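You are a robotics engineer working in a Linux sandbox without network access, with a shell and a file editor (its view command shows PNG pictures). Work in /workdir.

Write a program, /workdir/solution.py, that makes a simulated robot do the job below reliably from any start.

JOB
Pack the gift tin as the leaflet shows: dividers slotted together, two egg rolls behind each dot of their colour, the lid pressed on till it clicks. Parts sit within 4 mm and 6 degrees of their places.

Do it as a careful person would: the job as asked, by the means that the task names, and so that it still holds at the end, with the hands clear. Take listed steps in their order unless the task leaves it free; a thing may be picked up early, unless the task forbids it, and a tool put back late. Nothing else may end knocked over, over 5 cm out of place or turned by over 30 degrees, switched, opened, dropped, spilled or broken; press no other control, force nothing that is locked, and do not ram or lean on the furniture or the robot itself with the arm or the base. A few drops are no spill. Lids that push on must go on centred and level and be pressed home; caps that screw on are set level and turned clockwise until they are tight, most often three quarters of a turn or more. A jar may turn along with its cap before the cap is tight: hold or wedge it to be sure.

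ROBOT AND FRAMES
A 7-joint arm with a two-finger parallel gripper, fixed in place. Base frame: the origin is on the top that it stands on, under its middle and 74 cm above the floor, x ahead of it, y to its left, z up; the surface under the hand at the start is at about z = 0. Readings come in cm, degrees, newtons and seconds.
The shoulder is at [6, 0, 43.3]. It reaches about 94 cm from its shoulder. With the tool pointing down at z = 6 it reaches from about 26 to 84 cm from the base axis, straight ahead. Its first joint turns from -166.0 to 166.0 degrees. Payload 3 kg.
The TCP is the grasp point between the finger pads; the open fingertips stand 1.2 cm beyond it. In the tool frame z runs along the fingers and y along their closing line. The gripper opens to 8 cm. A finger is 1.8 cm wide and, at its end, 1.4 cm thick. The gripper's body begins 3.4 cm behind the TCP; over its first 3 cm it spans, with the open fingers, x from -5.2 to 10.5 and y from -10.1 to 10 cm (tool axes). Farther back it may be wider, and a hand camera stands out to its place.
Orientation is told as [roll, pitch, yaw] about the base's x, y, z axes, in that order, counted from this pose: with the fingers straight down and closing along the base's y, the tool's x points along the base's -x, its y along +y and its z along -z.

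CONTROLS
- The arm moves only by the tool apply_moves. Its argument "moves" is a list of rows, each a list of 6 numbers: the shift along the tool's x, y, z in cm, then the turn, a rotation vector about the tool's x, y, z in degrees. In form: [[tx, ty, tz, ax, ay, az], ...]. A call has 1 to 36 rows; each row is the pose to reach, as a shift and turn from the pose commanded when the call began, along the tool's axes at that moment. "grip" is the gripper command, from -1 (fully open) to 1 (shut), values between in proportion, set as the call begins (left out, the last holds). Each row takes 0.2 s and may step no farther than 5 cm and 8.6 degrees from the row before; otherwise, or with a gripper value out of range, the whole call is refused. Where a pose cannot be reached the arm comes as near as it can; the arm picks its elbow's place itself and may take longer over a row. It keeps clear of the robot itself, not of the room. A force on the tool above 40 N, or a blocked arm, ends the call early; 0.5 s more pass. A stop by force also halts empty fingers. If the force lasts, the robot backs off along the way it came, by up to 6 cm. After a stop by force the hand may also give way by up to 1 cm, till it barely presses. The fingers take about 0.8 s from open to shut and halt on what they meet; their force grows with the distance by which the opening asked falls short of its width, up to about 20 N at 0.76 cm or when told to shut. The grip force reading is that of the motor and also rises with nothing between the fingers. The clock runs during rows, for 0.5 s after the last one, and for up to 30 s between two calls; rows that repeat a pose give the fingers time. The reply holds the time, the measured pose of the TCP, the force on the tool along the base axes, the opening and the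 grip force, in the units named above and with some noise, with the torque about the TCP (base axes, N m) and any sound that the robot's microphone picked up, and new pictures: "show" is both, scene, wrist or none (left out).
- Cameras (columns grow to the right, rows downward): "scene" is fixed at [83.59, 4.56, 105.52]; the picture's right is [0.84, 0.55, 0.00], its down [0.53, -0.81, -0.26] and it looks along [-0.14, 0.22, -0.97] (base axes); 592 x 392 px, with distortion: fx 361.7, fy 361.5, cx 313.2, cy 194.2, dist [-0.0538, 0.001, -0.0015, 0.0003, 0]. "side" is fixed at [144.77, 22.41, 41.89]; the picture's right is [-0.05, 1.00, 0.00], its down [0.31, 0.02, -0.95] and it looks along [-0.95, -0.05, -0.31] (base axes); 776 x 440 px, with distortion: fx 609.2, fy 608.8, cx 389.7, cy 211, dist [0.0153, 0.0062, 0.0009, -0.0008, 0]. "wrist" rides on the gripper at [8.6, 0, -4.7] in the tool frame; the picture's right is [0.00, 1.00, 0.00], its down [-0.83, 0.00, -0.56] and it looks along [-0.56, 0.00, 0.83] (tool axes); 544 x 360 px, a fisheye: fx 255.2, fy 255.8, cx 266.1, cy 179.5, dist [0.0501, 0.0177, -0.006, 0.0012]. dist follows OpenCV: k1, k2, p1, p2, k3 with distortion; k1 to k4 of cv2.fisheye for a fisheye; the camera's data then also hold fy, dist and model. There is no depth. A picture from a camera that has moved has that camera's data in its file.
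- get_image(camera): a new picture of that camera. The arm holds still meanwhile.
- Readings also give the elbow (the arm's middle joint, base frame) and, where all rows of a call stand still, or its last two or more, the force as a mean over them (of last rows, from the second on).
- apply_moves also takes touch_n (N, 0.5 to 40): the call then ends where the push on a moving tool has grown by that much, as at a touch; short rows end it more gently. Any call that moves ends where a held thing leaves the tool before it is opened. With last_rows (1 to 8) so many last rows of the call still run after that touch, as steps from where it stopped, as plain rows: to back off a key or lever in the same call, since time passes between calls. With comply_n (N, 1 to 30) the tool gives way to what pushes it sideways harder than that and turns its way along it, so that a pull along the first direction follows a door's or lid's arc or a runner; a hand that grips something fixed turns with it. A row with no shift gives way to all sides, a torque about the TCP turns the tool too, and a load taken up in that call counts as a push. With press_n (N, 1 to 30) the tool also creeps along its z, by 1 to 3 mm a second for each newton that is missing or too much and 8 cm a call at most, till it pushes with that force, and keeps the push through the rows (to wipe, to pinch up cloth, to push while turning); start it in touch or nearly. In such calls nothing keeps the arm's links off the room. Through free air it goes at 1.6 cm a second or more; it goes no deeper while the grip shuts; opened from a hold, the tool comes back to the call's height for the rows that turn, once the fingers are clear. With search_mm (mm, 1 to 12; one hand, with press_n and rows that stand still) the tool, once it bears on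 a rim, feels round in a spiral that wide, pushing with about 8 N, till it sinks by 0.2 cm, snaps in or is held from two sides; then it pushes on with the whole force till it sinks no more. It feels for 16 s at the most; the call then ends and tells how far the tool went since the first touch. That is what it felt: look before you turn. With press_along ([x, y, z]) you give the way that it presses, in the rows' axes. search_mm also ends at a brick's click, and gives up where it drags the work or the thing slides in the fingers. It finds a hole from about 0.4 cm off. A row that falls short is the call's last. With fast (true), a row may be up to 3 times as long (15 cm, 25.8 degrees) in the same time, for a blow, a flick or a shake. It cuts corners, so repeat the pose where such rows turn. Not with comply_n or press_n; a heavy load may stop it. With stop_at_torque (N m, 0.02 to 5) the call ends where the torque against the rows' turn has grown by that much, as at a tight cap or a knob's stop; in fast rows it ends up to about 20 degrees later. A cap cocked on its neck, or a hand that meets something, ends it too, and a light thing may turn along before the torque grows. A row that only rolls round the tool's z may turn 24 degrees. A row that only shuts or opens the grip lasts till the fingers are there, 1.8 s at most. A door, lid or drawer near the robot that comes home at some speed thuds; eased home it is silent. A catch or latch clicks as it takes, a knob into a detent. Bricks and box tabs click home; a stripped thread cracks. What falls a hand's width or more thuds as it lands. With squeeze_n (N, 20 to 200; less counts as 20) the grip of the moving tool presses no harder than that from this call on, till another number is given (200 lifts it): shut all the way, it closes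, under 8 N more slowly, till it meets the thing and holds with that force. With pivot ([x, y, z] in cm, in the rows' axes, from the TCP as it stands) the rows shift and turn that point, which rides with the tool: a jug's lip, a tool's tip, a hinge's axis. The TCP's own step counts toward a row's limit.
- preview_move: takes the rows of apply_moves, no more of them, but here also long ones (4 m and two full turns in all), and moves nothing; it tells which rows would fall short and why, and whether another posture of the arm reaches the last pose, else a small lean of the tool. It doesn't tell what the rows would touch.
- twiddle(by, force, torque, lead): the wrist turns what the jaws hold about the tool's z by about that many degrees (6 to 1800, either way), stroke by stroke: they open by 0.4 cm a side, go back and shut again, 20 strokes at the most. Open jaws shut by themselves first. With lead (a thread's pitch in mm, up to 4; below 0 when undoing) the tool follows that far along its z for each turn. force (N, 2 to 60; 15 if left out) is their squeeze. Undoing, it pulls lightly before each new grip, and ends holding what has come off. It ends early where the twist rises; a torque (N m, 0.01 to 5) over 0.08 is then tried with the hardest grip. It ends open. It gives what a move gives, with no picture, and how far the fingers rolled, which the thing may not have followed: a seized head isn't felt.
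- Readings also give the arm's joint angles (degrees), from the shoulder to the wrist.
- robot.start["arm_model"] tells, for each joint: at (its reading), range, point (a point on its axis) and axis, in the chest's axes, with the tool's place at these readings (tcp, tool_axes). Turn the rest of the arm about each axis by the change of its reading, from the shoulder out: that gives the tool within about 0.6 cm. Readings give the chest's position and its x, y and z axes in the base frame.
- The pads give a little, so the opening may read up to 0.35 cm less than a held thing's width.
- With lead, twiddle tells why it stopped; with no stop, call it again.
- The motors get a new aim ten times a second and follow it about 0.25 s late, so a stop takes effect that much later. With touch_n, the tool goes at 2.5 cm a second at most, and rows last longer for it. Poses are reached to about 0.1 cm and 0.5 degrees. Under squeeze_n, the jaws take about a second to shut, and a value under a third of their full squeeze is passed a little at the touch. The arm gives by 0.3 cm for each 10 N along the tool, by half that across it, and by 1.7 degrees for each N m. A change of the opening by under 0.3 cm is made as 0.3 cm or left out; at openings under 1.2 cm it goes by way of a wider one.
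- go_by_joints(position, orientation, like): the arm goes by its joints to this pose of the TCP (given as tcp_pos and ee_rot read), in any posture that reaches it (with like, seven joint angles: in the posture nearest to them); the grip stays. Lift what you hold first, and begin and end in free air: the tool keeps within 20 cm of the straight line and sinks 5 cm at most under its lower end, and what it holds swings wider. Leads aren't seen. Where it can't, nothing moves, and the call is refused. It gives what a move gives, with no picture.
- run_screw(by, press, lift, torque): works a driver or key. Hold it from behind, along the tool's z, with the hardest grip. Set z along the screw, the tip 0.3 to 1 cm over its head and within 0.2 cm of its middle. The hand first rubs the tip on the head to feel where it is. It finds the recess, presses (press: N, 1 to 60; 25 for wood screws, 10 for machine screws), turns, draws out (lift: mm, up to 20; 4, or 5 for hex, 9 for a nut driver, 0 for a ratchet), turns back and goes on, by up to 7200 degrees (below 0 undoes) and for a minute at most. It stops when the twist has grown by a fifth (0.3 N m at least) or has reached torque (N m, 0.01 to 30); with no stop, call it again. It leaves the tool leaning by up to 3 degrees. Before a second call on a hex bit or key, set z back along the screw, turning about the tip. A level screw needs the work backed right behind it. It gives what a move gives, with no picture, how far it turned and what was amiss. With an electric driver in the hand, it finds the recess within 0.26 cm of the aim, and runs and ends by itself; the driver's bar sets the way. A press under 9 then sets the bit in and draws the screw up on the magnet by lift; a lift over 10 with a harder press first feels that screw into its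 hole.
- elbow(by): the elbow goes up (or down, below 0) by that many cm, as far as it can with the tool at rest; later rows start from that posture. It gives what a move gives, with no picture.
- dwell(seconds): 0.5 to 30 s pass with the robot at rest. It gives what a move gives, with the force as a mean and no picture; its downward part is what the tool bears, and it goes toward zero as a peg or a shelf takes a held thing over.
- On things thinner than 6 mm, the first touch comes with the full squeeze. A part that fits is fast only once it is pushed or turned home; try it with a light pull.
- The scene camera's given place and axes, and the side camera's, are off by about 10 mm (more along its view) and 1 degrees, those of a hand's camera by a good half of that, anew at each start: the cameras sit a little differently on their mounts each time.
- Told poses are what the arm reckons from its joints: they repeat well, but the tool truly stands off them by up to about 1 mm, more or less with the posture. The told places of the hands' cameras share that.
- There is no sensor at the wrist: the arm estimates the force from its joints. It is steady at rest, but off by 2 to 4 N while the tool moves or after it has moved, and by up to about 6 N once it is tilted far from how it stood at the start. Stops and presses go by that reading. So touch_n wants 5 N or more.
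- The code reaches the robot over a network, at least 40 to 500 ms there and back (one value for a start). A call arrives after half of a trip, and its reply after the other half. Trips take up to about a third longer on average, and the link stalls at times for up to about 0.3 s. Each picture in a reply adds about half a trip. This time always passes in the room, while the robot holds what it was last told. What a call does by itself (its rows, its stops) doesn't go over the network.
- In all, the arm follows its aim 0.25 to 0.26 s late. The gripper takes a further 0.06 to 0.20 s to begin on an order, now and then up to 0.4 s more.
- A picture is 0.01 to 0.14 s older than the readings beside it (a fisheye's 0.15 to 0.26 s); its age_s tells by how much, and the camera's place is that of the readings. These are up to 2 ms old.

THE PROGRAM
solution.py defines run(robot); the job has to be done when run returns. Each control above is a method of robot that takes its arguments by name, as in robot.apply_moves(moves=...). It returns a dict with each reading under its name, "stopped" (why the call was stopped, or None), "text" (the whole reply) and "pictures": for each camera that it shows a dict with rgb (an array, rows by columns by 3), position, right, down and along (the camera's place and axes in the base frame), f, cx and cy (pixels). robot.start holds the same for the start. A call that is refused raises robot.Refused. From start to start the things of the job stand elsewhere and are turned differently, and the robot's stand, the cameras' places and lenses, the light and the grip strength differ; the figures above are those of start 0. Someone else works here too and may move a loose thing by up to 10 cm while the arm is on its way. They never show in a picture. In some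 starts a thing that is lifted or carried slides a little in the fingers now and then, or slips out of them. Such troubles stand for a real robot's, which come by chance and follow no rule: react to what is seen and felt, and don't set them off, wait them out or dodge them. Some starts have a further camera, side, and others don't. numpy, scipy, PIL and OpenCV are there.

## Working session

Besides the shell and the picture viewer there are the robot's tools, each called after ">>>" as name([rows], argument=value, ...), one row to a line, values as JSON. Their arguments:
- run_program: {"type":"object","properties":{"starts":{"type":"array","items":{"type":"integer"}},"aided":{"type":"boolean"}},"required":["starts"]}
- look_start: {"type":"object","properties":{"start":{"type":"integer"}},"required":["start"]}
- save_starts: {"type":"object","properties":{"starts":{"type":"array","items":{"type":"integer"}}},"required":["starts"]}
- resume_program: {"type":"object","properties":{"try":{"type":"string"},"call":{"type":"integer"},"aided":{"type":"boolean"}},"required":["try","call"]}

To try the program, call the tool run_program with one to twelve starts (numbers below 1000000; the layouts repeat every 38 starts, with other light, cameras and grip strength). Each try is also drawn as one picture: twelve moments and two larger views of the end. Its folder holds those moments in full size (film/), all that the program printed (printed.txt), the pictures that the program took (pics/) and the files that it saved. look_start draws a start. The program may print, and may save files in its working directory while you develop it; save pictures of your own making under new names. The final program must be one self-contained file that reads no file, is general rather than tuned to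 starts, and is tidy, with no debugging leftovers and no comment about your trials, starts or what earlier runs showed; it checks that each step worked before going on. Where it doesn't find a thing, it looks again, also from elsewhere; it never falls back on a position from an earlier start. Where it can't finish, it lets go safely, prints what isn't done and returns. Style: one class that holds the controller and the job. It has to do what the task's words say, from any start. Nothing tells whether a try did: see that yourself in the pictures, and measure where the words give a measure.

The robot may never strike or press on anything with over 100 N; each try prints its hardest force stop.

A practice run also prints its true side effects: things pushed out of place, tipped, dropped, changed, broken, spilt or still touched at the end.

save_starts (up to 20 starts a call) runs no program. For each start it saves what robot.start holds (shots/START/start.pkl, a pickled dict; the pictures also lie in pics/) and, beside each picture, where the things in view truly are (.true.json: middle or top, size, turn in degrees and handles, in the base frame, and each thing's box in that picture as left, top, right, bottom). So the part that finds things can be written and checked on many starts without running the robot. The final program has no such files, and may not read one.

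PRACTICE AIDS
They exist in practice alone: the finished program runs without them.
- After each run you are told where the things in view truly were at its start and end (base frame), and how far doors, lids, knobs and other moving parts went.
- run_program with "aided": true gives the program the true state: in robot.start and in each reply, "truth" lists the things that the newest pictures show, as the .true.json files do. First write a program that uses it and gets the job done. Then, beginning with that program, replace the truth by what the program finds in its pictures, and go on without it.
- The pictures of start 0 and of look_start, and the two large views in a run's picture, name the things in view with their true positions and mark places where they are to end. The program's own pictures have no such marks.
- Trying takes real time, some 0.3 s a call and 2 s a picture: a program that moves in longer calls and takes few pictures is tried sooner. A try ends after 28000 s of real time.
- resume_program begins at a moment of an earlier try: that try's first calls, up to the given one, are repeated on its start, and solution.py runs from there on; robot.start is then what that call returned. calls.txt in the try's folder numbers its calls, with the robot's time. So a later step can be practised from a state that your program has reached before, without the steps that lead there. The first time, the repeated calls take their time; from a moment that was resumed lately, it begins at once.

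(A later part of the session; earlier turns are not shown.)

```bash
cd /workdir; for s in 5 31; do echo == $s; grep -E "grip|Not done" runs/026_start$s/log.txt | cut -c1-130 | head -14; done; echo == 27; tail -22 runs/026_start27/log.txt | cut -c1-220; echo == 11; tail -12 runs/026_start11/log.txt | cut -c1-220; cat dev/dbg.py; cat dev/rec.py; cat dev/x3.py
```

```text
== 5
[#204 t316] grip 2.20/0.0 1.94/0.7 1.94/1.0 1.94/1.2 1.94/0.6
[#237 t359] grip 2.13/0.0 1.86/1.2
[#265 t397] grip 2.17/0.1 1.86/0.5 1.86/0.9 1.86/1.1 1.86/1.0
[#306 t445] grip 2.17/0.1 1.90/0.7 1.90/0.6 1.90/0.7 1.90/0.7
[#349 t501] grip 2.09/0.2 1.82/1.5
[#379 t540] grip 2.13/0.1 1.86/1.0 1.86/0.8 1.86/0.8 1.86/1.0
[#419 t587] grip 2.17/0.0 1.90/1.0 1.90/1.1 1.90/1.0 1.90/0.5
[#455 t630] grip 2.20/0.1 1.90/0.8 1.90/0.3 1.90/1.2 1.90/0.7
[#492 t676] grip 2.13/0.1 1.86/1.2
[#536 t726] grip 2.17/0.0 2.17/0.0 2.17/0.0 2.17/0.0 2.17/0.1 2.74/0.1 2.17/0.0 2.17/0.0 2.17/0.1 2.17/0.0 2.17/0.0 2.74/0.1 2.17/
[#570 t759] grip 2.17/0.1 2.17/0.1 2.17/0.0 2.17/0.2 2.17/0.1 2.74/0.0 2.17/0.0 2.17/0.1 2.17/0.1 2.17/0.1 2.17/0.1 2.74/0.1 2.17/
[#604 t793] grip 2.17/0.0 2.17/0.1 2.17/0.1 2.17/0.0 2.17/0.3 2.74/0.0 2.17/0.1 2.17/0.1 2.17/0.1 2.17/0.0 2.17/0.0 2.74/0.1 2.17/
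[#638 t827] grip 2.17/0.1 2.17/0.1 2.17/0.1 2.17/0.2 2.17/0.0 2.74/0.1 2.17/0.1 2.17/0.1 2.17/0.0 2.17/0.0 2.17/0.0 2.74/0.2 2.17/
[#673 t862] grip 2.17/0.1 2.17/0.2 2.17/0.0 2.17/0.0 2.17/0.0 2.74/0.0 2.17/0.1 2.17/0.1 2.17/0.0 2.17/0.0 2.17/0.0 2.74/0.0 2.17/
== 31
[#223 t360] grip 2.21/0.0 2.21/0.0 2.21/0.1 2.21/0.1 2.21/0.1 2.69/0.1 2.21/0.1 2.21/0.1 2.21/0.0 2.21/0.1 2.21/0.0 2.69/0.1 2.21/
[#257 t394] grip 2.21/0.2 2.21/0.1 2.21/0.1 2.21/0.1 2.21/0.0 2.69/0.1 2.21/0.0 2.21/0.0 2.21/0.0 2.21/0.1 2.21/0.1 2.69/0.1 2.21/
[#291 t428] grip 2.21/0.0 2.21/0.1 2.21/0.1 2.21/0.1 2.21/0.1 2.69/0.0 2.21/0.1 2.21/0.0 2.21/0.1 2.21/0.0 2.21/0.1 2.69/0.1 2.21/
[#328 t466] grip 2.21/0.0 2.21/0.1 2.21/0.0 2.21/0.1 2.21/0.0 2.69/0.1 2.21/0.2 2.21/0.0 2.21/0.2 2.21/0.1 2.21/0.0 2.69/0.0 2.21/
[#363 t502] grip 2.21/0.0 2.21/0.0 2.21/0.1 2.21/0.0 2.21/0.1 2.69/0.0 2.21/0.0 2.21/0.1 2.21/0.0 2.21/0.0 2.21/0.1 2.69/0.1 2.21/
[#397 t536] grip 2.21/0.1 2.21/0.1 2.21/0.1 2.21/0.0 2.21/0.1 2.69/0.0 2.21/0.0 2.21/0.1 2.21/0.1 2.21/0.0 2.21/0.0 2.69/0.0 2.21/
[#431 t571] grip 2.21/0.0 2.21/0.1 2.21/0.0 2.21/0.0 2.21/0.1 2.69/0.1 2.21/0.1 2.21/0.1 2.21/0.1 2.21/0.1 2.21/0.0 2.69/0.0 2.21/
[#465 t605] grip 2.21/0.0 2.21/0.0 2.21/0.1 2.21/0.0 2.21/0.1 2.69/0.0 2.21/0.0 2.21/0.1 2.21/0.1 2.21/0.1 2.21/0.1 2.69/0.1 2.21/
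Not done, as a roll could not be seated. Still to be packed: strawberry roll, green tea roll, plain roll, black sesame roll, cocoa
== 27
[#204 t319] in_hand [0.27] [-0.  0.  0.  0.  0.  0.] | before true-belief [-0.88 -0.01  0.14] dyaw 0.1 tilt 19(0.2) | after true-belief [-0.88 -0.01  0.14] dyaw 0.1 tilt 19(0.2)
  #208 apply t325 [-0.7   0.01  1.66 -0.   -0.    0.  ] p[28.07 -9.68 13.4 ] F[ 1.5 -0.3  1.9] w0.17/20.9 stopped in row 5: the force on the tool changed by as much as was asked; the commanded pos  
[#208 t325] LOWER FAILED
[#210 t328] track tin  True [0.61] [-0.01  0.03  0.01  0.12  0.01  0.26]
[#210 t328] in_hand [0.26] [-0.  0.  0.  0.  0.  0.] | before true-belief [-0.86 -0.03  0.15] dyaw 0.1 tilt 19(0.2) | after true-belief [-0.86 -0.03  0.15] dyaw 0.1 tilt 19(0.2)
  #214 apply t334 [-0.61 -0.01  1.64  0.   -0.   -0.  ] p[ 28.5  -10.07  13.2 ] F[3.1 0.  1.7] w0.17/20.9 stopped in row 5: the force on the tool changed by as much as was asked; the commanded pos  
[#214 t334] LOWER FAILED
[#216 t337] track tin  True [0.59] [ 0.02  0.05 -0.    0.15 -0.02 -0.06]
[#216 t337] in_hand [0.3] [-0.  0.  0.  0.  0.  0.] | before true-belief [-0.92 -0.    0.1 ] dyaw 0.1 tilt 19(0.2) | after true-belief [-0.92 -0.    0.1 ] dyaw 0.1 tilt 19(0.2)
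  #220 apply t343 [-0.67  0.06  1.59 -0.    0.   -0.  ] p[27.75 -9.23 12.94] F[ 1.7  0.1 -0.3] w0.17/21.0 stopped in row 6: the force on the tool changed by as much as was asked; the commanded pos  
[#220 t343] LOWER FAILED
[#222 t346] track tin  True [0.66] [ 0.01 -0.02  0.04  0.07 -0.07  0.01]
[#222 t346] in_hand [0.26] [-0.  0.  0.  0.  0.  0.] | before true-belief [-0.91  0.01  0.08] dyaw 0.1 tilt 19(0.3) | after true-belief [-0.91  0.01  0.08] dyaw 0.1 tilt 19(0.3)
  #227 apply t353 [-0.63  0.02  1.6  -0.   -0.   -0.  ] p[ 28.81 -10.32  13.05] F[1.7 2.  1.2] w0.17/21.2 stopped in row 6: the force on the tool changed by as much as was asked; the commanded pos  
[#227 t353] LOWER FAILED
[#229 t356] track tin  True [0.56] [ 0.    0.   -0.03  0.08 -0.09 -0.13]
[#229 t356] in_hand [0.32] [-0.  0.  0.  0.  0.  0.] | before true-belief [-0.89  0.03  0.14] dyaw 0.1 tilt 19(0.3) | after true-belief [-0.89  0.03  0.14] dyaw 0.1 tilt 19(0.3)
  #235 apply t364 [-0.68 -0.03  1.64  0.   -0.   -0.  ] p[27.41 -8.87 13.77] F[ 1.3 -1.2  2.2] w0.17/20.9 stopped in row 4: the force on the tool changed by as much as was asked; the commanded pos  
[#235 t364] LOWER FAILED
  #241 apply t378 [-3.83 -0.02  9.54  0.   -0.    0.  ] p[33.72 12.26  7.72] F[0.  0.3 2.6] w0.17/20.9 stopped in row 22: the force on the tool changed by as much as was asked; the commanded po  
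Not done, as a short divider does not go into its place. Still to be packed: short divider, roll, roll, roll, roll, roll, roll, roll, roll, roll, roll, lid.
[#243 t380] END
== 11
[#527 t760] taken hand w 5.86 20.3 tilt 12 [-3.47 -0.    2.93] [ 59.  58.   4.  70. -11.  63. -25.]
[#531 t765] track tin  False [0.0, 0.0] [ 0.  0.  0.  0. -0. -0.]
[#533 t769] track tin anew False [0.03] [ 0.  0.  0.  0. -0. -0.]
[#535 t773] track tin anew False [0.0] [ 0.  0.  0.  0. -0. -0.]
[#537 t778] track tin anew False [0.01] [ 0.  0.  0.  0. -0. -0.]
[#539 t782] track tin anew False [0.0] [ 0.  0.  0.  0. -0. -0.]
[#541 t786] track tin anew False [0.03] [ 0.  0.  0.  0. -0. -0.]
[#543 t790] track tin anew False [0.0] [ 0.  0.  0.  0. -0. -0.]
[#545 t794] track tin anew False [0.03] [ 0.  0.  0.  0. -0. -0.]
[#547 t799] track tin anew False [0.0] [ 0.  0.  0.  0. -0. -0.]
Not done, as the tin was not found. Still to be packed: lid.
[#553 t813] END


# ---- development hooks
import pickle, time, traceback
np.set_printoptions(precision=2, suppress=True, linewidth=200)
_fit, _search, _names = fit, search, name_flavours
LOG = []; TRACE = []
_print = print
_out = []
def print(*a):
    if not _out: _out.append(open('log.txt', 'w'))
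    _print(*a, file=_out[0], flush=True)
class Spy:
    def __init__(s, r): s.r = r; s.start = r.start; s.Refused = r.Refused; s.n = 0; s.truth = {}
    def __getattr__(s, name):
        def call(**k):
            s.n += 1
            try: o = getattr(s.r, name)(**k)
            except s.Refused as e:
                print('  #%d REFUSED %s %s' % (s.n, name, str(e)[:30]), np.array(TRACE[-1]['joint angles']).round() if TRACE else '', np.round(k.get('like', 0))); raise
            if name == 'preview_move':
                if 'would fall short' in o: print('  #%d preview: %s' % (s.n, o['text'][:260]))
            elif name != 'get_image':
                m = k.get('moves')
                if VERB or o['stopped'] and k.get('touch_n') != 8 or o.get('heard') or 'out of reach' in o['text']:
                    print('  #%d %s t%.0f %s p%s F%s w%.2f/%.1f %s %s %s' % (s.n, name[:5], o['clock'], np.array(m[-1]) if m else np.array(o['joint angles']).round(), np.array(o['tcp_pos']), np.array(o['force']), o['grip_width'], o['gripper_force'], (o['stopped'] or '')[:90], o.get('heard', ''), 'OUT OF REACH' * ('out of reach' in o['text'])))
                if name == 'go_by_joints' and np.abs(np.array(o['joint angles']) - k['like']).max() > 8: print('  #%d posture differs' % s.n, np.array(k['like']).round(), np.array(o['joint angles']).round())
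            if 'truth' in o: s.truth = o['truth']
            if name != 'preview_move' and 'tcp_pos' in o:
                TRACE.append(dict(n=s.n, name=name, args=k, **{a: b for a, b in o.items() if a != 'pictures'}))
            return o
        return call
class Dev(GiftTinJob):
    def note(s, *a): print('[#%d t%.0f]' % (s.robot.n, s.state['clock']), *a)
    def true(s, part):
        c = carry(s.where(part), (0, 0, HEIGHT[part['kind']] / 2)); key = part['kind'] if part['kind'] != 'roll' else part['flavour'] + ' egg'
        T = [t for t in s.robot.truth if key in t['name']]
        if not T: return ''
        t = min(T, key=lambda t: norm(t['centre'] - c)); W = s.where(part)
        return 'true-belief %s dyaw %.1f tilt %s(%.1f)' % ((t['centre'] - c) @ W[:3, :3], 0 if part['kind'] == 'roll' else (t['yaw'] - heading(W) + 90) % 180 - 90, t['tilt'], np.degrees(np.arccos(min(1, W[2, 2]))))
    def look(s):
        v = super().look(); v['n'] = s.robot.n
        LOG.append(dict(n=s.robot.n, pic=s.state['pictures']['wrist'], lens=s.lens, hand=s.hand(), places=dict(s.places), parts=[dict(p) for p in s.parts], dots=s.dots, truth=s.robot.truth, state={k: v for k, v in s.state.items() if k not in ('pictures', 'truth')}))
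        return v
    def spot(s, view):
        t = time.process_time(); super().spot(view); s.note('spot', view['model'], {k: six(v)[[0, 1, 5]].round(0).tolist() for k, v in s.places.items()}, '%.0fs' % (time.process_time() - t))
    def calibrate(s):
        v = super().calibrate(); s.note('calibrate', len(v), 'lens', six(s.lens), 'tin', six(s.places['tin'])); return v
    def track(s, name, view, anew=False):
        a = s.places[name]; FITS.clear(); ok = super().track(name, view, anew)
        s.note('track', name, 'anew' * anew, ok, FITS, six(inv(a) @ s.places[name])); return ok
    def track_leaflet(s, views):
        a = s.places['leaflet']; FITS.clear(); super().track_leaflet(views); s.note('leaflet', FITS, six(inv(a) @ s.places['leaflet']))
    def take(s, part, seat):
        s.note('TAKE', part['kind'], part['flavour'], s.where(part)[:3, 3]); super().take(part, seat)
        s.note('taken', part['on'], 'w', s.state['grip_width'], s.state['gripper_force'], 'tilt %.0f' % np.degrees(np.arcsin(s.hand()[2, 0])), inv(part['at'])[:3, 3], s.joints().round())
    def in_hand(s, part, view):
        FITS.clear(); a = part['at']; b = s.true(part); r = super().in_hand(part, view); s.note('in_hand', FITS, six(inv(a) @ part['at']), '| before', b, '| after', s.true(part)); return r
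    def shows(s, view, part):
        FITS.clear(); r = super().shows(view, part); x = ''
        if part['kind'] == 'roll':
            T = s.where(part); middles = np.array([(x, y, HEIGHT["roll"]) for x, y in itertools.product(np.linspace(-0.5, 0.5, 11), repeat=2)])
            ring, hole = [tones(sample(view, carry(T, middles[:, None] + r * CIRCLE))) for r in (0.7, 0.22)]
            contrast = np.nan_to_num(np.percentile(ring[..., 0], 20, axis=1) - np.percentile(hole[..., 0], 70, axis=1)); k = contrast.argmax()
            x = 'c%.2f m%.2f %s' % (contrast[k], norm(np.median(ring[k], 0) - tones(part["colour"])), middles[k, :2])
        s.note('shows', part['on'], r, FITS, x, s.true(part)); return r
    def grip(s, kind):
        n = len(TRACE); super().grip(kind)
        if kind == 'roll': s.note('grip', ' '.join('%.2f/%.1f%s' % (r['grip_width'], r['gripper_force'], '!' * bool(r['stopped'])) for r in TRACE[n:]))
    def draw_out_rack(s, part):
        a = s.places['rack']; s.note('DRAW OUT', s.where(part)[:2, 3]); super().draw_out_rack(part); s.note('DRAWN', six(inv(a) @ s.places['rack']), s.where(part)[:2, 3])
    def press(s, *a):
        r = super().press(*a); s.note('press' if r else 'PRESS', r, 'z', TRACE[-2]['tcp_pos'][2], s.true(a[0])); return r
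    def lower(s, *a):
        if a[0]['kind'] == 'roll': s.note('lower', s.true(a[0]))
        r = super().lower(*a)
        if not r: s.note('LOWER FAILED')
        return r
    def recover(s, part, seat):
        s.note('RECOVER', part['kind']); return super().recover(part, seat)
    def route(s, goal):
        r = super().route(goal)
        if r is None: s.note('no route')
        return r
FITS = []
def fit(*a, **k):
    r = _fit(*a, **k); FITS.append(round(r[1], 2)); return r
def name_flavours(c):
    r = _names(c); print('   flavours', [n[:2] for n in r[0]], round(float(r[1]), 2)); return r
VERB = False
LIMIT = 900
def run(robot):
    import faulthandler; faulthandler.dump_traceback_later(LIMIT, exit=True, file=open('hang.txt', 'w'))
    job = Dev(Spy(robot))
    try: job.run()
    except Exception: print(traceback.format_exc()); _print(traceback.format_exc()[-500:])
    job.note('END'); pickle.dump(LOG, open('log.pkl', 'wb')); pickle.dump(TRACE, open('trace.pkl', 'wb')); faulthandler.cancel_dump_traceback_later()
import pickle,sys,glob
for f in sorted(glob.glob('runs/%s*/rec.pkl'%sys.argv[1])):
  rec=pickle.load(open(f,'rb')); print(f,len(rec))
  for i in sorted({r[0] for r in rec}):
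    R=[r for r in rec if r[0]==i]
    print(i,len(R),' '.join('%d%s>%d/%.0f,%.0f%s'%(round(a[1]*100)%100,'!'*a[4],round(b[1]*100)%100 if b[1]>=1 else 0,b[2]*10,b[3]*10,'!'*b[4]) for _,_,a,b,c in R[-int(sys.argv[2]):]))
VERB = False; LIMIT = 560
class Dev2(Dev):
    def g(s, w, rows=None, **k):
        t = s.state['clock']
        s.state = s.robot.r.apply_moves(moves=rows or [[0] * 6], grip=1 - w / 4, **k); s.opening = w
        return (round(w, 2), s.state['grip_width'], s.state['gripper_force'], round(s.state['clock'] - t, 1), int(bool(s.state['stopped'])))
    def work(s):
        rng = np.random.default_rng(1); rec = []
        views = s.calibrate(); s.read_dots(views); s.track_leaflet(views); s.inspect('rack'); s.inspect('block')
        rolls = sorted(s.parts_on('block'), key=lambda p: norm(s.where(p)[:2, 3])); t0 = time.time(); s.g(0, squeeze_n=200)
        for i, part in enumerate(rolls):
            if time.time() - t0 > 330: break
            costs, grasps = zip(*s.grasps('roll')); src = s.where(part); s.g(3.4)
            for k, q in itertools.islice(s.ways([src @ G for G in grasps], [10] * len(grasps), costs, 3.4), 4):
                if s.travel(q): break
            s.track('block', s.look()); goal = s.where(part) @ grasps[k]
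            s.settle(raised(goal, 3.7), within=0.1); t1 = time.time()
            for rep in range(40):
                if time.time() - t0 > 330 or time.time() - t1 > 50: break
                if rep % 5 == 0: s.move(goal @ pose((0, rng.uniform(-0.15, 0.15), 0), (0, 0, rng.uniform(-30, 30))))
                a = s.g((2.08, 2.02)[rep % 2]); b = s.g(s.state['grip_width'] - 0.21); c = s.g(3.0)
                rec.append((i, rep, a, b, c))
                if b[1] < 1.6 or b[2] < 0.3 and b[1] < 1.9: break
            s.g(3.4); s.move(raised(s.hand(), 10))
        pickle.dump(rec, open('rec.pkl', 'wb'))
Dev = Dev2
```

```bash
cd /workdir; grep -n "" runs/026_start27/log.txt | sed -n '/TAKE short/,$p' | cut -c1-230 | tail -48 | head -30; cat dev/r12.py; cat dev/r3.py; ls runs/026_start27/ runs/026_start27/pics | head -60; ls runs/026_start11/pics | tail -14
```

```text
42:  #126 REFUSED go_by_joints it found no way there; nothing [ 18.   8.  -3. 156. -47.   4. -75.] [  35.    8.  -37.  153. -104.  -13.  -33.]
43:[#132 t214] track tin  True [0.66] [-0.01 -0.02 -0.01 -0.03 -0.01  0.11]
44:[#132 t214] in_hand [0.5] [-0.   -0.02  0.    0.19  0.   -0.13] | before true-belief [-0.11  0.1  -0.  ] dyaw 0.3 tilt 0(0.1) | after true-belief [-0.11  0.13 -0.  ] dyaw 0.4 tilt 0(0.2)
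45:[#143 t228] track tin  True [0.7] [-0.03  0.    0.   -0.03 -0.1  -0.08]
46:[#146 t235] press True z 10.45 true-belief [-0.08  0.09  0.03] dyaw 0.2 tilt 0(0.2)
47:[#146 t235] TAKE short None [36.55 15.27  1.24]
48:[#151 t243] track rack  True [0.76] [ 0.02 -0.01 -0.06  0.    0.    0.05]
49:[#158 t254] taken hand w 0.17 21.5 tilt -10 [ 0.   -0.    6.27] [  22.    3.    6.  162.   28.   20. -137.]
50:  #159 REFUSED go_by_joints it found no way there; nothing [  22.    3.    6.  162.   28.   20. -137.] [  -1.   -5.   -7.  157.  161.  -20. -125.]
51:  #161 REFUSED go_by_joints it found no way there; nothing [  12.   -1.   -2.  160.   95.   -0. -132.] [  -1.   -5.   -7.  157.  161.  -20. -125.]
52:  #162 posture differs [   6.   -3.   -4.  159.  128.  -10. -128.] [   8.   -4.   -4.  162.  117.  -10. -115.]
53:  #164 posture differs [ -2.   4.   2. 161. 140. -11. -95.] [  7.   4.  -7. 161. 140. -10. -96.]
54:[#166 t262] track tin  True [0.77] [ 0.   -0.1   0.02  0.07 -0.05  0.12]
55:[#166 t262] in_hand [0.56] [-0.   -0.03 -0.   -0.    0.01 -0.08] | before true-belief [ 0.04 -0.07  0.02] dyaw 0.2 tilt 0(0.4) | after true-belief [ 0.04 -0.03  0.02] dyaw 0.3 tilt 0(0.4)
56:[#177 t277] track tin  True [0.68] [-0.05 -0.01  0.01 -0.01  0.   -0.05]
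57:[#180 t284] press True z 10.42 true-belief [ 0.02  0.08 -0.01] dyaw 0.1 tilt 0(0.2)
58:[#180 t284] TAKE short None [33.73 12.12  1.18]
59:  #183 posture differs [ 45.   1. -26. 163.  39.  33.  25.] [ 36.   2. -16. 163.  39.  33.  25.]
60:[#185 t291] track rack  True [0.96] [-0.03 -0.02 -0.    0.    0.   -0.05]
61:[#192 t302] taken hand w 0.17 20.8 tilt 22 [-0.02  0.    6.2 ] [ 35.   2. -15. 163.  39.  32.  25.]
62:  #193 posture differs [ 82.   1. -65. 139.  24.  55.  43.] [ 33.   0. -15. 139.  23.  55.  43.]
63:[#198 t311] track tin  True [0.57] [ 0.03 -0.05 -0.01  0.09  0.    0.19]
64:[#198 t311] in_hand [0.29] [-0.  0.  0.  0.  0.  0.] | before true-belief [-0.81  0.04  0.14] dyaw 0.1 tilt 18(0.2) | after true-belief [-0.81  0.04  0.14] dyaw 0.1 tilt 18(0.2)
65:  #202 apply t317 [-0.74  0.02  1.67  0.   -0.   -0.  ] p[28.04 -9.67 13.41] F[ 0.3 -0.3 -0.4] w0.17/21.0 stopped in row 5: the force on the tool changed by as much as was asked; the commanded pos  
66:[#202 t317] LOWER FAILED
67:[#204 t319] track tin  True [0.57] [ 0.   -0.01 -0.    0.09  0.02 -0.19]
68:[#204 t319] in_hand [0.27] [-0.  0.  0.  0.  0.  0.] | before true-belief [-0.88 -0.01  0.14] dyaw 0.1 tilt 19(0.2) | after true-belief [-0.88 -0.01  0.14] dyaw 0.1 tilt 19(0.2)
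69:  #208 apply t325 [-0.7   0.01  1.66 -0.   -0.    0.  ] p[28.07 -9.68 13.4 ] F[ 1.5 -0.3  1.9] w0.17/20.9 stopped in row 5: the force on the tool changed by as much as was asked; the commanded pos  
70:[#208 t325] LOWER FAILED
71:[#210 t328] track tin  True [0.61] [-0.01  0.03  0.01  0.12  0.01  0.26]
from util import *
run,a,b=sys.argv[1],int(sys.argv[2]),int(sys.argv[3])
for r in pickle.load(open('/workdir/runs/'+run+'/trace.pkl','rb')):
    if a<=r['n']<=b:
        k=r['args']; g=k.get('grip')
        tr=[t for t in r.get('truth',[]) if 'egg roll' in t['name'] and 'block' not in t['name']]
        t=min(tr,key=lambda t:norm(np.array(t['centre'])[:2]-r['tcp_pos'][:2])) if tr else None
        print(r['n'],r['name'][:5],'ask %.2f'%(4*(1-g)) if g is not None else '        ','t%.1f'%r['clock'],np.array(r['tcp_pos']),np.array(r['force']),'w%.2f/%.1f'%(r['grip_width'],r['gripper_force']),(r['stopped'] or '')[:40],r.get('heard',''),(np.array(t['centre']),t['yaw'],t['tilt']) if t else '')
from util import *
class R: pass
def restore(run,n):
    L=[r for r in pickle.load(open('/workdir/runs/'+run+'/log.pkl','rb')) if r['n']<=n][-1]
    T=[r for r in pickle.load(open('/workdir/runs/'+run+'/trace.pkl','rb')) if r['n']<=n][-1]
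    r=R(); r.start=T; j=GiftTinJob(r); j.places=L['places']; j.parts=L['parts']; j.lens=L['lens']; j.dots=L['dots']; j.opening=0; return j
if __name__=='__main__':
  for run,n,kind in (('008_start30',94,'short'),('008_start24',96,'short'),('008_start1',129,'short'),('008_start27',30,'long')):
    j=restore(run,n); P=min([p for p in j.parts if p['kind']==kind],key=lambda p:norm((j.where(p)-j.hand())[:2,3]))
    at=inv(j.hand())@raised(j.where(P),9.8); P.update(on='hand',at=at)
    print(run,j.joints().round(),six(j.places['tin']))
    k=len(j.parts_on('tin'))-1
    for S,q in j.ways_in(kind,inv(at),flat((k-1.5)*PITCH,0,90,FLOOR) if kind=='short' else flat(0,0,0,FLOOR)):
        st=j.route(q); print('  goal',q.round(), 'route',None if st is None else [s.round().tolist() for s in st[:-1]])
        if st is not None:
            path=between(j.joints(),st[0]); e,w,T=links(path); print(np.c_[path,T[:,:3,3],np.degrees(np.arccos(-T[:,2,2]))][::max(1,len(path)//6)].round())
runs/026_start27/:
calls.txt
film
film.png
hang.txt
log.pkl
log.txt
pics
printed.txt
solution.py
trace.pkl

runs/026_start27/pics:
000_scene.json
000_scene.png
000_side.json
000_side.png
000_wrist.json
000_wrist.png
001_scene.json
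001_scene.png
004_wrist.json
004_wrist.png
014_wrist.json
014_wrist.png
017_wrist.json
017_wrist.png
020_wrist.json
020_wrist.png
024_wrist.json
024_wrist.png
043_wrist.json
043_wrist.png
046_wrist.json
046_wrist.png
050_wrist.json
050_wrist.png
069_wrist.json
069_wrist.png
086_wrist.json
086_wrist.png
096_wrist.json
096_wrist.png
113_wrist.json
113_wrist.png
129_wrist.json
129_wrist.png
138_wrist.json
138_wrist.png
156_wrist.json
156_wrist.png
169_wrist.json
169_wrist.png
178_wrist.json
178_wrist.png
194_wrist.json
194_wrist.png
206_wrist.json
206_wrist.png
215_wrist.json
587_wrist.json
587_wrist.png
589_wrist.json
589_wrist.png
591_wrist.json
591_wrist.png
593_wrist.json
593_wrist.png
595_wrist.json
595_wrist.png
597_wrist.json
597_wrist.png
599_wrist.json
599_wrist.png
```

```bash
cd /workdir; cat dev/p1_vision.py
```

```text
"""Packs the egg roll gift tin: long divider, short dividers, rolls by flavour, lid.

Lengths are in cm and angles in degrees. A pose is a 4 x 4 matrix. A part's frame lies at the
middle of its foot, with z up and y along the line on which the fingers close on it.
"""
import itertools

import cv2
import numpy as np
from numpy.linalg import inv, norm
from scipy.optimize import linear_sum_assignment
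from scipy.spatial.transform import Rotation

# ---------------------------------------------------------------- poses


def pose(shift=(0, 0, 0), turn=(0, 0, 0)):
    """The pose with this shift and this rotation vector."""
    T = np.eye(4)
    T[:3, :3] = Rotation.from_rotvec(np.array(turn, float), degrees=True).as_matrix()
    T[:3, 3] = shift
    return T


def flat(x, y, yaw, z=0.0):
    return pose((x, y, z), (0, 0, yaw))


def raised(T, by):
    return pose((0, 0, by)) @ T


def downward(point, yaw, tilt=0, roll=0):
    """A tool pose with the fingers down; tilt lifts the camera's side, roll one end of the hand."""
    return pose(point, (0, 0, yaw)) @ pose(turn=(roll, 0, 0)) @ pose(turn=(0, 180 + tilt, 0))


def six(T):
    """Shift and rotation vector of a pose."""
    return np.r_[T[:3, 3], Rotation.from_matrix(T[:3, :3]).as_rotvec(degrees=True)]


def carry(T, points):
    return np.asarray(points, float) @ T[:3, :3].T + T[:3, 3]


def heading(T):
    return np.degrees(np.arctan2(T[1, 0], T[0, 0]))


def unit(v):
    return v / (norm(v, axis=-1, keepdims=True) + 1e-12)


def frame(x, y, z, origin):
    """The pose whose axes are nearest to these three."""
    u, _, v = np.linalg.svd(np.array([x, y, z], float).T)
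    T = pose(origin)
    T[:3, :3] = u @ v
    return T


# ---------------------------------------------------------------- the things

TABLE, PAPER, UNKNOWN = (112, 132, 150), (172, 175, 175), (np.nan,) * 3
WOOD, WOOD_SIDE = (138, 100, 62), (105, 75, 48)
WALNUT, WALNUT_SIDE = (66, 43, 35), (50, 33, 28)
CARD, CARD_EDGE = (150, 150, 143), (190, 190, 185)
GREEN, GREEN_SIDE, NECK = (38, 82, 52), (28, 62, 44), (100, 112, 98)
GOLD, GOLD_DARK, SHINE = (135, 124, 88), (80, 70, 38), (150, 150, 130)
FLAVOURS = {"plain": (160, 120, 58), "cocoa": (62, 38, 30), "green tea": (88, 112, 42),
            "strawberry": (158, 96, 110), "black sesame": (74, 72, 74)}

FLOOR, NECK_FOOT, RIM, PITCH = 1.5, 6.27, 7.7, 2.64
HEIGHT = {"long": 7.7, "short": 7.7, "roll": 8.5, "lid": 4.35}
HALF = {"long": (6.5, 0.1), "short": (2.44, 0.1), "roll": (1.0, 1.0), "lid": (6.94, 2.87)}
RACK_SLOTS = [flat(0, 8.5, 0, 1.2)] + [flat(x, 0, 90, 1.2) for x in (-6.3, -2.1, 2.1, 6.3)]
HOLES = [flat(4.6 * k, y, 0, 0.8) for y in (-2.7, 2.7) for k in range(-2, 3)]
DOTS = np.array([(k * 2.65, -2.72, 4.85) for k in range(-2, 3)])
LEAFLET_FACE = pose(turn=(61, 0, 0))
CIRCLE = np.array([(np.cos(t), np.sin(t), 0) for t in np.arange(24) * np.pi / 12])


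def solid(outline, sweep, cap, side=None):
    """A convex outline swept along a vector: its faces, their colours and its edges."""
    a, sweep = np.array(outline, float), np.array(sweep, float)
    b = np.roll(a, -1, 0)
    middle = a.mean(0) + sweep / 2
    end = np.cross(a[1] - a[0], a[2] - a[1])
    normals = unit(np.vstack([np.cross(b - a, sweep), end, end]))
    on = np.vstack([a, a[0], a[0] + sweep])
    normals *= np.sign(((on - middle) * normals).sum(1))[:, None]
    return dict(normals=normals, offsets=(on * normals).sum(1), middle=middle,
                radius=norm(np.vstack([a, a + sweep]) - middle, axis=1).max(),
                colours=np.array([side or cap] * len(a) + [cap] * 2, float),
                edges=np.stack([np.vstack([a, a + sweep, a]), np.vstack([b, b + sweep, a + sweep])], 1))


def limits(*ranges):
    """Ranges as sorted pairs; a single number stands for that much to either side."""
    return np.array([sorted(r) if np.ndim(r) else (-r, r) for r in ranges], float)


def box(x, y, z, top, side=None, corner=0.0):
    (x0, x1), (y0, y1), (z0, z1) = limits(x, y, z)
    c = corner
    ring = [(x0 + c, y0), (x1 - c, y0), (x1, y0 + c), (x1, y1 - c),
            (x1 - c, y1), (x0 + c, y1), (x0, y1 - c), (x0, y0 + c)][::1 if c else 2]
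    return solid([(u, v, z0) for u, v in ring], (0, 0, z1 - z0), top, side)


def disc(middle, radius, sweep, cap, side=None):
    """A cylinder along y or z."""
    t = np.arange(14) * np.pi / 7
    ring = np.outer(np.cos(t), (1, 0, 0)) + np.outer(np.sin(t), (0, 0, 1) if sweep[1] else (0, 1, 0))
    return solid(middle + 1.017 * radius * ring, sweep, cap, side)


def placed(T, solids):
    out = []
    for s in solids:
        normals = s["normals"] @ T[:3, :3].T
        out.append(dict(s, normals=normals, offsets=s["offsets"] + normals @ T[:3, 3],
                        middle=carry(T, s["middle"]), edges=carry(T, s["edges"])))
    return out


def part_model(kind, flavour=None):
    (x, y), h = HALF[kind], HEIGHT[kind]
    if kind == "roll":
        colour = np.array(FLAVOURS.get(flavour, (95, 80, 60)))
        return [disc((0, 0, 0), 0.93, (0, 0, h), tuple(colour), tuple(0.85 * colour)),
                disc((0, 0, h), 0.48, (0, 0, 0.01), tuple(0.3 * colour))]
    if kind == "lid":
        solids = [box(x, y, (0, h), GREEN, corner=0.34)]
        for s in (-1, 1):
            solids += [box(5.9, (s * 2.06, s * 2.18), (h, h + 0.01), GOLD),
                       box((s * 6.07, s * 6.19), 1.9, (h, h + 0.01), GOLD)]
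        return solids
    c = 0.35
    ring = [(c - x, 0), (x - c, 0), (x, c), (x, h - c), (x - c, h), (c - x, h), (-x, h - c), (-x, c)]
    return [solid([(u, -y, z) for u, z in ring], (0, 2 * y, 0), CARD, CARD_EDGE)]


def tin_model():
    solids = [box(10.3, 4.14, (0, 1.15), WOOD, WOOD_SIDE), box(6.56, 2.52, (1.15, FLOOR), GOLD)]
    for s in (-1, 1):
        solids += [box((s * 6.9, s * 8.2), 4.18, (1.15, 3.93), WOOD, WOOD_SIDE),
                   box(6.9, (s * 2.85, s * 4.18), (1.15, 2.33), WOOD, WOOD_SIDE),
                   box(6.56, (s * 2.52, s * 2.54), (FLOOR, RIM), SHINE, GOLD_DARK),
                   box((s * 6.56, s * 6.58), 2.52, (FLOOR, RIM), SHINE, GOLD_DARK)]
        for z, colour in (((1.15, NECK_FOOT), GREEN_SIDE), ((NECK_FOOT, RIM), NECK)):
            solids += [box(6.76, (s * 2.54, s * 2.72), z, SHINE, colour),
                       box((s * 6.58, s * 6.76), 2.72, z, SHINE, colour)]
    return solids


def dots_model(flavours):
    return [disc(middle, radius, (0, -depth, 0), colour) for middle, flavour in zip(DOTS, flavours)
            for radius, depth, colour in ((0.9, 0.01, SHINE), (0.78, 0.02, FLAVOURS[flavour]))]


def rack_model():
    solids = [box(7.96, (-3.46, 10.4), (0, 1.2), WALNUT, WALNUT_SIDE)]
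    for k, slot in enumerate(RACK_SLOTS):
        solids += placed(slot, [box(2.3 if k else 5.2, 1.0, (0, 2.2), WALNUT, WALNUT_SIDE)])
    return solids


def block_model():
    return [box(11.98, 5.29, (0, 4.0), WOOD, WOOD_SIDE)] + [
        disc(hole[:3, 3] + (0, 0, 3.2), 1.2, (0, 0, 0.01), WALNUT) for hole in HOLES]


def leaflet_model():
    """The printed face, in a frame at the middle of its foot; it leans back toward +y."""
    solids = [box(21, (0, 30.4), (-0.1, 0), PAPER), box((5.9, 19.7), (1.8, 7.6), (0, 0.02), GREEN_SIDE)]
    for x, y in (((-6.7, 1.7), (2.0, 8.3)), ((-18, -12.5), (4, 7)), ((-19.3, -11.5), (19.7, 24))):
        solids.append(box(x, y, (0, 0.02), GREEN_SIDE))
    for x, y in itertools.product((-15.5, -5.3, 4.8, 15), (10.8, 19.6)):
        solids.append(box((x - 3, x + 3), (y, y + 3.2), (0, 0.01), NECK))
    return placed(LEAFLET_FACE, solids)


def finger_model(opening):
    """What the fingers hide from the hand camera, in the tool frame."""
    y = opening / 2
    return [box(1.2, (s * near, s * far), z, UNKNOWN) for s in (-1, 1)
            for near, far, z in ((y + 0.15, y + 1.8, (-1.2, 1.5)), (y + 0.6, y + 3.0, (-4, -0.6)))]


def cast(solids, eye, rays):
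    """Colour and distance of what each unit ray from the eye meets first."""
    depth = np.full(len(rays), np.inf)
    colour = np.tile(np.array(TABLE, float), (len(rays), 1))
    for s in solids:
        to = s["middle"] - eye
        spare = to @ to - s["radius"] ** 2
        near = np.flatnonzero(rays @ to > (np.sqrt(spare) if spare > 0 else -np.inf))
        slope = s["normals"] @ rays[near].T + 1e-12
        reach = (s["offsets"] - s["normals"] @ eye)[:, None] / slope
        enter = np.where(slope < 0, reach, -np.inf)
        first = enter.max(0)
        hit = (first > 0) & (first < depth[near]) & (first < np.where(slope > 0, reach, np.inf).min(0))
        depth[near[hit]] = first[hit]
        colour[near[hit]] = s["colours"][enter[:, hit].argmax(0)]
    return colour, depth


# ---------------------------------------------------------------- pictures

MOUNT = frame((0, 1, 0), (-0.8269, 0, -0.5624), (-0.5624, 0, 0.8269), (8.58, 0, -4.72))
OPPONENT = np.array([[0.3, 0.3, 0.3], [0.71, 0, -0.71], [-0.41, 0.82, -0.41]]).T


def project(view, points, camera=None):
    """Pixels of points of the base frame; far outside the picture for those that the lens misses."""
    T = view["camera"] if camera is None else camera
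    x, y, z = np.moveaxis((points - T[:3, 3]) @ T[:3, :3], -1, 0)
    k = view["dist"]
    r = np.hypot(x, y) + 1e-9
    angle = np.arctan2(r, z)
    if view["model"] == "fisheye":
        s = angle * np.polyval([k[3], k[2], k[1], k[0], 1], angle ** 2) / r
        u, v = x * s, y * s
    else:
        a, b = x / np.maximum(z, r / 2), y / np.maximum(z, r / 2)
        r2 = a * a + b * b
        s = np.polyval([k[4], k[1], k[0], 1], r2)
        u = a * s + 2 * k[2] * a * b + k[3] * (r2 + 2 * a * a)
        v = b * s + 2 * k[3] * a * b + k[2] * (r2 + 2 * b * b)
    pixels = np.stack([view["f"] * u + view["cx"], view["fy"] * v + view["cy"]], -1)
    return np.where((angle < 1.05)[..., None], pixels, -1e4)


def sample(view, points):
    """Colours seen at an array of rows of points; NaN outside the picture."""
    return cv2.remap(view["rgb"], project(view, points).astype(np.float32), None, cv2.INTER_LINEAR,
                     borderMode=cv2.BORDER_CONSTANT, borderValue=UNKNOWN)


def tones(rgb):
    """Brightness, warmth and greenness, in a form in which a change of light is a mere offset."""
    return (np.log(np.asarray(rgb) + 12.0) @ (OPPONENT * (0.7, 1.0, 1.5))).astype(np.float32)


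def name_flavours(colours):
    """The flavours that fit these colours best, each used equally often, and the worst misfit."""
    names = list(FLAVOURS) * (len(colours) // len(FLAVOURS))
    seen, known = tones(colours), tones([FLAVOURS[name] for name in names])
    misfit = norm((seen - seen.mean(0))[:, None] - (known - known.mean(0)), axis=2)
    rows, columns = linear_sum_assignment(misfit ** 2)
    return [names[k] for k in columns], misfit[rows, columns].max()


def search(view, solids, middle, span, yaws, cell=0.5, z=3.0):
    """The likeness (1 at best) and the likeliest pose of a thing standing within span of middle."""
    eye, centre = view["camera"][:3, 3], np.array([middle[0], middle[1], z])
    best = (-1.0, flat(*middle, 0))

    def grid(n, step):
        u, v = np.meshgrid(np.arange(-n, n + 1) * step, np.arange(-n, n + 1) * step)
        return centre + np.stack([u, v, 0 * u], -1)

    if np.isnan(sample(view, grid(1, span))).all():
        return best
    corners = np.vstack([s["edges"][:, 0] for s in solids])
    sights = [carry(flat(*middle, yaw), corners) - eye for yaw in yaws]
    shadows = [(eye + p * (z - eye[2]) / np.minimum(p[:, 2:], -3) - centre)[:, :2] for p in sights]
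    half, slide = int(min(np.abs(shadows).max(), 45) / cell + 5), int(span / cell + 1)
    seen = tones(sample(view, grid(half + slide, cell)))
    known = np.isfinite(seen[..., 0]).astype(np.float32)
    seen = cv2.GaussianBlur(np.nan_to_num(seen - np.nanmean(seen, (0, 1))), (0, 0), 0.8) * known[..., None]
    layers = [known, (seen ** 2).sum(2), *cv2.split(seen)]
    rays = unit(grid(half, cell) - eye)
    for yaw, shadow in zip(yaws, shadows):
        mask = np.zeros(rays.shape[:2], np.uint8)
        cv2.fillConvexPoly(mask, cv2.convexHull(np.rint(shadow / cell + half).astype(np.int32)), 1)
        mask = cv2.dilate(mask, cv2.getStructuringElement(cv2.MORPH_ELLIPSE, (7, 7))) > 0
        back = inv(flat(*middle, yaw))
        drawn = np.tile(np.array(TABLE, float), mask.shape + (1,))
        drawn[mask] = cast(solids, carry(back, eye), rays[mask] @ back[:3, :3].T)[0]
        drawn = cv2.GaussianBlur(tones(drawn), (0, 0), 0.8)
        drawn = (drawn - drawn[mask].mean(0)) * mask[..., None]
        count, power, *sums = [cv2.matchTemplate(a, mask.astype(np.float32), cv2.TM_CCORR) for a in layers]
        spread = np.maximum(power - sum(a * a for a in sums) / np.maximum(count, 1), 0)
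        likeness = 2 * cv2.matchTemplate(seen, drawn, cv2.TM_CCORR) / (spread + (drawn ** 2).sum() + 1e-6)
        row, column = np.unravel_index(likeness.argmax(), likeness.shape)
        if likeness[row, column] > best[0]:
            x, y = centre[:2] + (np.array([column, row]) - slide) * cell
            best = (float(likeness[row, column]), flat(x, y, yaw))
    return best


def scan(view, solids, tiles, span, cell, z):
    """The likeliest poses of a thing, best first; tiles pair a place with the yaws to try round it."""
    rough = [search(view, solids, middle, span, yaws, 1.7 * cell, z) for middle, yaws in tiles]
    rough = [T for likeness, T in sorted(rough, key=lambda found: -found[0])[:7] if likeness > 0.2]
    fine = [search(view, solids, T[:2, 3], 8 * cell, heading(T) + np.arange(-12, 13, 4), cell, z) for T in rough]
    return sorted(fine, key=lambda found: -found[0])


def match_edges(view, solids, T, reach, others=()):
    """Points on a thing's visible edges, the pixels where the picture shows them (up to reach
    pixels off), the edges' normals there and how far each match can be trusted."""
    eye, f = view["camera"][:3, 3], view["f"]
    edges = np.vstack([s["edges"] for s in solids])
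    along = edges[:, 1] - edges[:, 0]
    counts = np.ceil(norm(along, axis=1) / norm(carry(T, edges.mean(1)) - eye, axis=1) * f / 5 - 0.2).astype(int)
    which = np.repeat(np.arange(len(edges)), counts)
    share = (np.arange(len(which)) - np.repeat(np.cumsum(counts) - counts, counts) + 0.5) / counts[which]
    points = edges[which, 0] + along[which] * share[:, None]
    sight = carry(T, points) - eye
    scene = placed(T, solids) + list(others)
    clear = cast(scene, eye, unit(sight))[1] > norm(sight, axis=1) - 0.05
    points, sight = points[clear], unit(sight[clear])
    across = unit(np.cross(sight, along[which[clear]] @ T[:3, :3].T)) / f

    steps = np.arange(-2.75, 3, 0.5)
    rays = unit(sight[:, None] + across[:, None] * steps[:, None]).reshape(-1, 3)
    drawn = np.diff(cast(scene, eye, rays)[0].reshape(-1, len(steps), 3) @ OPPONENT, axis=1)
    useful = (norm(drawn[:, len(steps) // 2 - 1], axis=1) > 16) & np.isfinite(drawn).all((1, 2))
    points, sight, across, drawn = [a[useful] for a in (points, sight, across, drawn)]
    if len(points) == 0:
        return points, points[:, :2], points[:, :2], points[:, 0]
    taps = np.arange(len(steps) + 3)
    drawn = np.einsum("ij,njc->nic", np.exp(-0.5 * ((taps[:, None] - taps[2:-2]) / 1.6) ** 2), drawn)
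    drawn /= norm(drawn, axis=(1, 2), keepdims=True)

    slide, tangent = int(2 * reach) + 1, np.cross(across, sight)
    steps = (np.arange(len(taps) + 2 * slide + 1) - len(taps) / 2 - slide) / 2
    line = eye + sight[:, None] + across[:, None] * steps[:, None]
    seen = sum(sample(view, line + k * tangent[:, None]) for k in (-1.5, 0, 1.5)) / 3
    inside = np.isfinite(seen).all((1, 2))
    seen = np.lib.stride_tricks.sliding_window_view(np.diff(np.nan_to_num(seen) @ OPPONENT, axis=1), len(taps), 1)
    product = np.einsum("nsci,nic->ns", seen, drawn)
    likeness = product / (norm(seen, axis=(2, 3)) + 2.5)
    shifts = np.arange(-slide, slide + 1) / 2
    peak = (product[:, 1:-1] >= product[:, :-2]) & (product[:, 1:-1] >= product[:, 2:])
    merit = peak * (likeness * np.exp(-0.25 * (shifts / reach) ** 2))[:, 1:-1]
    k, n = merit.argmax(1) + 1, np.arange(len(points))
    a, b, c = product[n, k - 1], product[n, k], product[n, k + 1]
    shift = shifts[k] + 0.5 * np.clip((a - c) / (2 * (a - 2 * b + c) - 1e-9), -0.5, 0.5)
    trust = np.clip((likeness[n, k] - 0.4) / 0.35, 0, 1) * (merit.max(1) > 0)
    pixels = project(view, eye + sight + across * shift[:, None])
    normals = unit((project(view, eye + sight + tangent) - project(view, eye + sight))[:, ::-1] * (1, -1))
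    return points[inside], pixels[inside], normals[inside], trust[inside]


def misses(view, match, T, camera=None):
    """By how many pixels the matched edges lie off, with the thing at pose T."""
    points, pixels, normals, _ = match
    return ((project(view, carry(T, points), camera) - pixels) * normals).sum(1)


def solve(residuals, trust, doubt, x, scale):
    """Robust least squares; doubt tells how far each unknown may be expected to lie from zero."""
    for _ in range(6):
        r = residuals(x)
        J = np.stack([(residuals(x + 1e-3 * e) - r) / 1e-3 for e in np.eye(len(x))], 1)
        w = 0.25 * trust / (1 + (r / scale) ** 2) ** 2
        x = x - np.linalg.solve(J.T @ (J * w[:, None]) + np.diag(1 / doubt ** 2), J.T @ (r * w) + x / doubt ** 2)
    return x


def fit(view, solids, guess, doubt, reaches=(6, 3, 1.5), others=()):
    """The pose near guess that lays a thing's edges on the picture's, and the share that agree."""
    def moved(v):
        return guess @ pose(v[:3], v[3:])

    x = np.zeros(6)
    for reach in reaches:
        match = match_edges(view, solids, moved(x), reach, others)
        if len(match[0]) < 12:
            return guess, 0.0
        x = solve(lambda v: misses(view, match, moved(v)), match[3], np.array(doubt, float), x, 0.6 * reach)
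    return moved(x), float(np.mean((match[3] > 0.3) & (np.abs(misses(view, match, moved(x))) < 1.0)))
```

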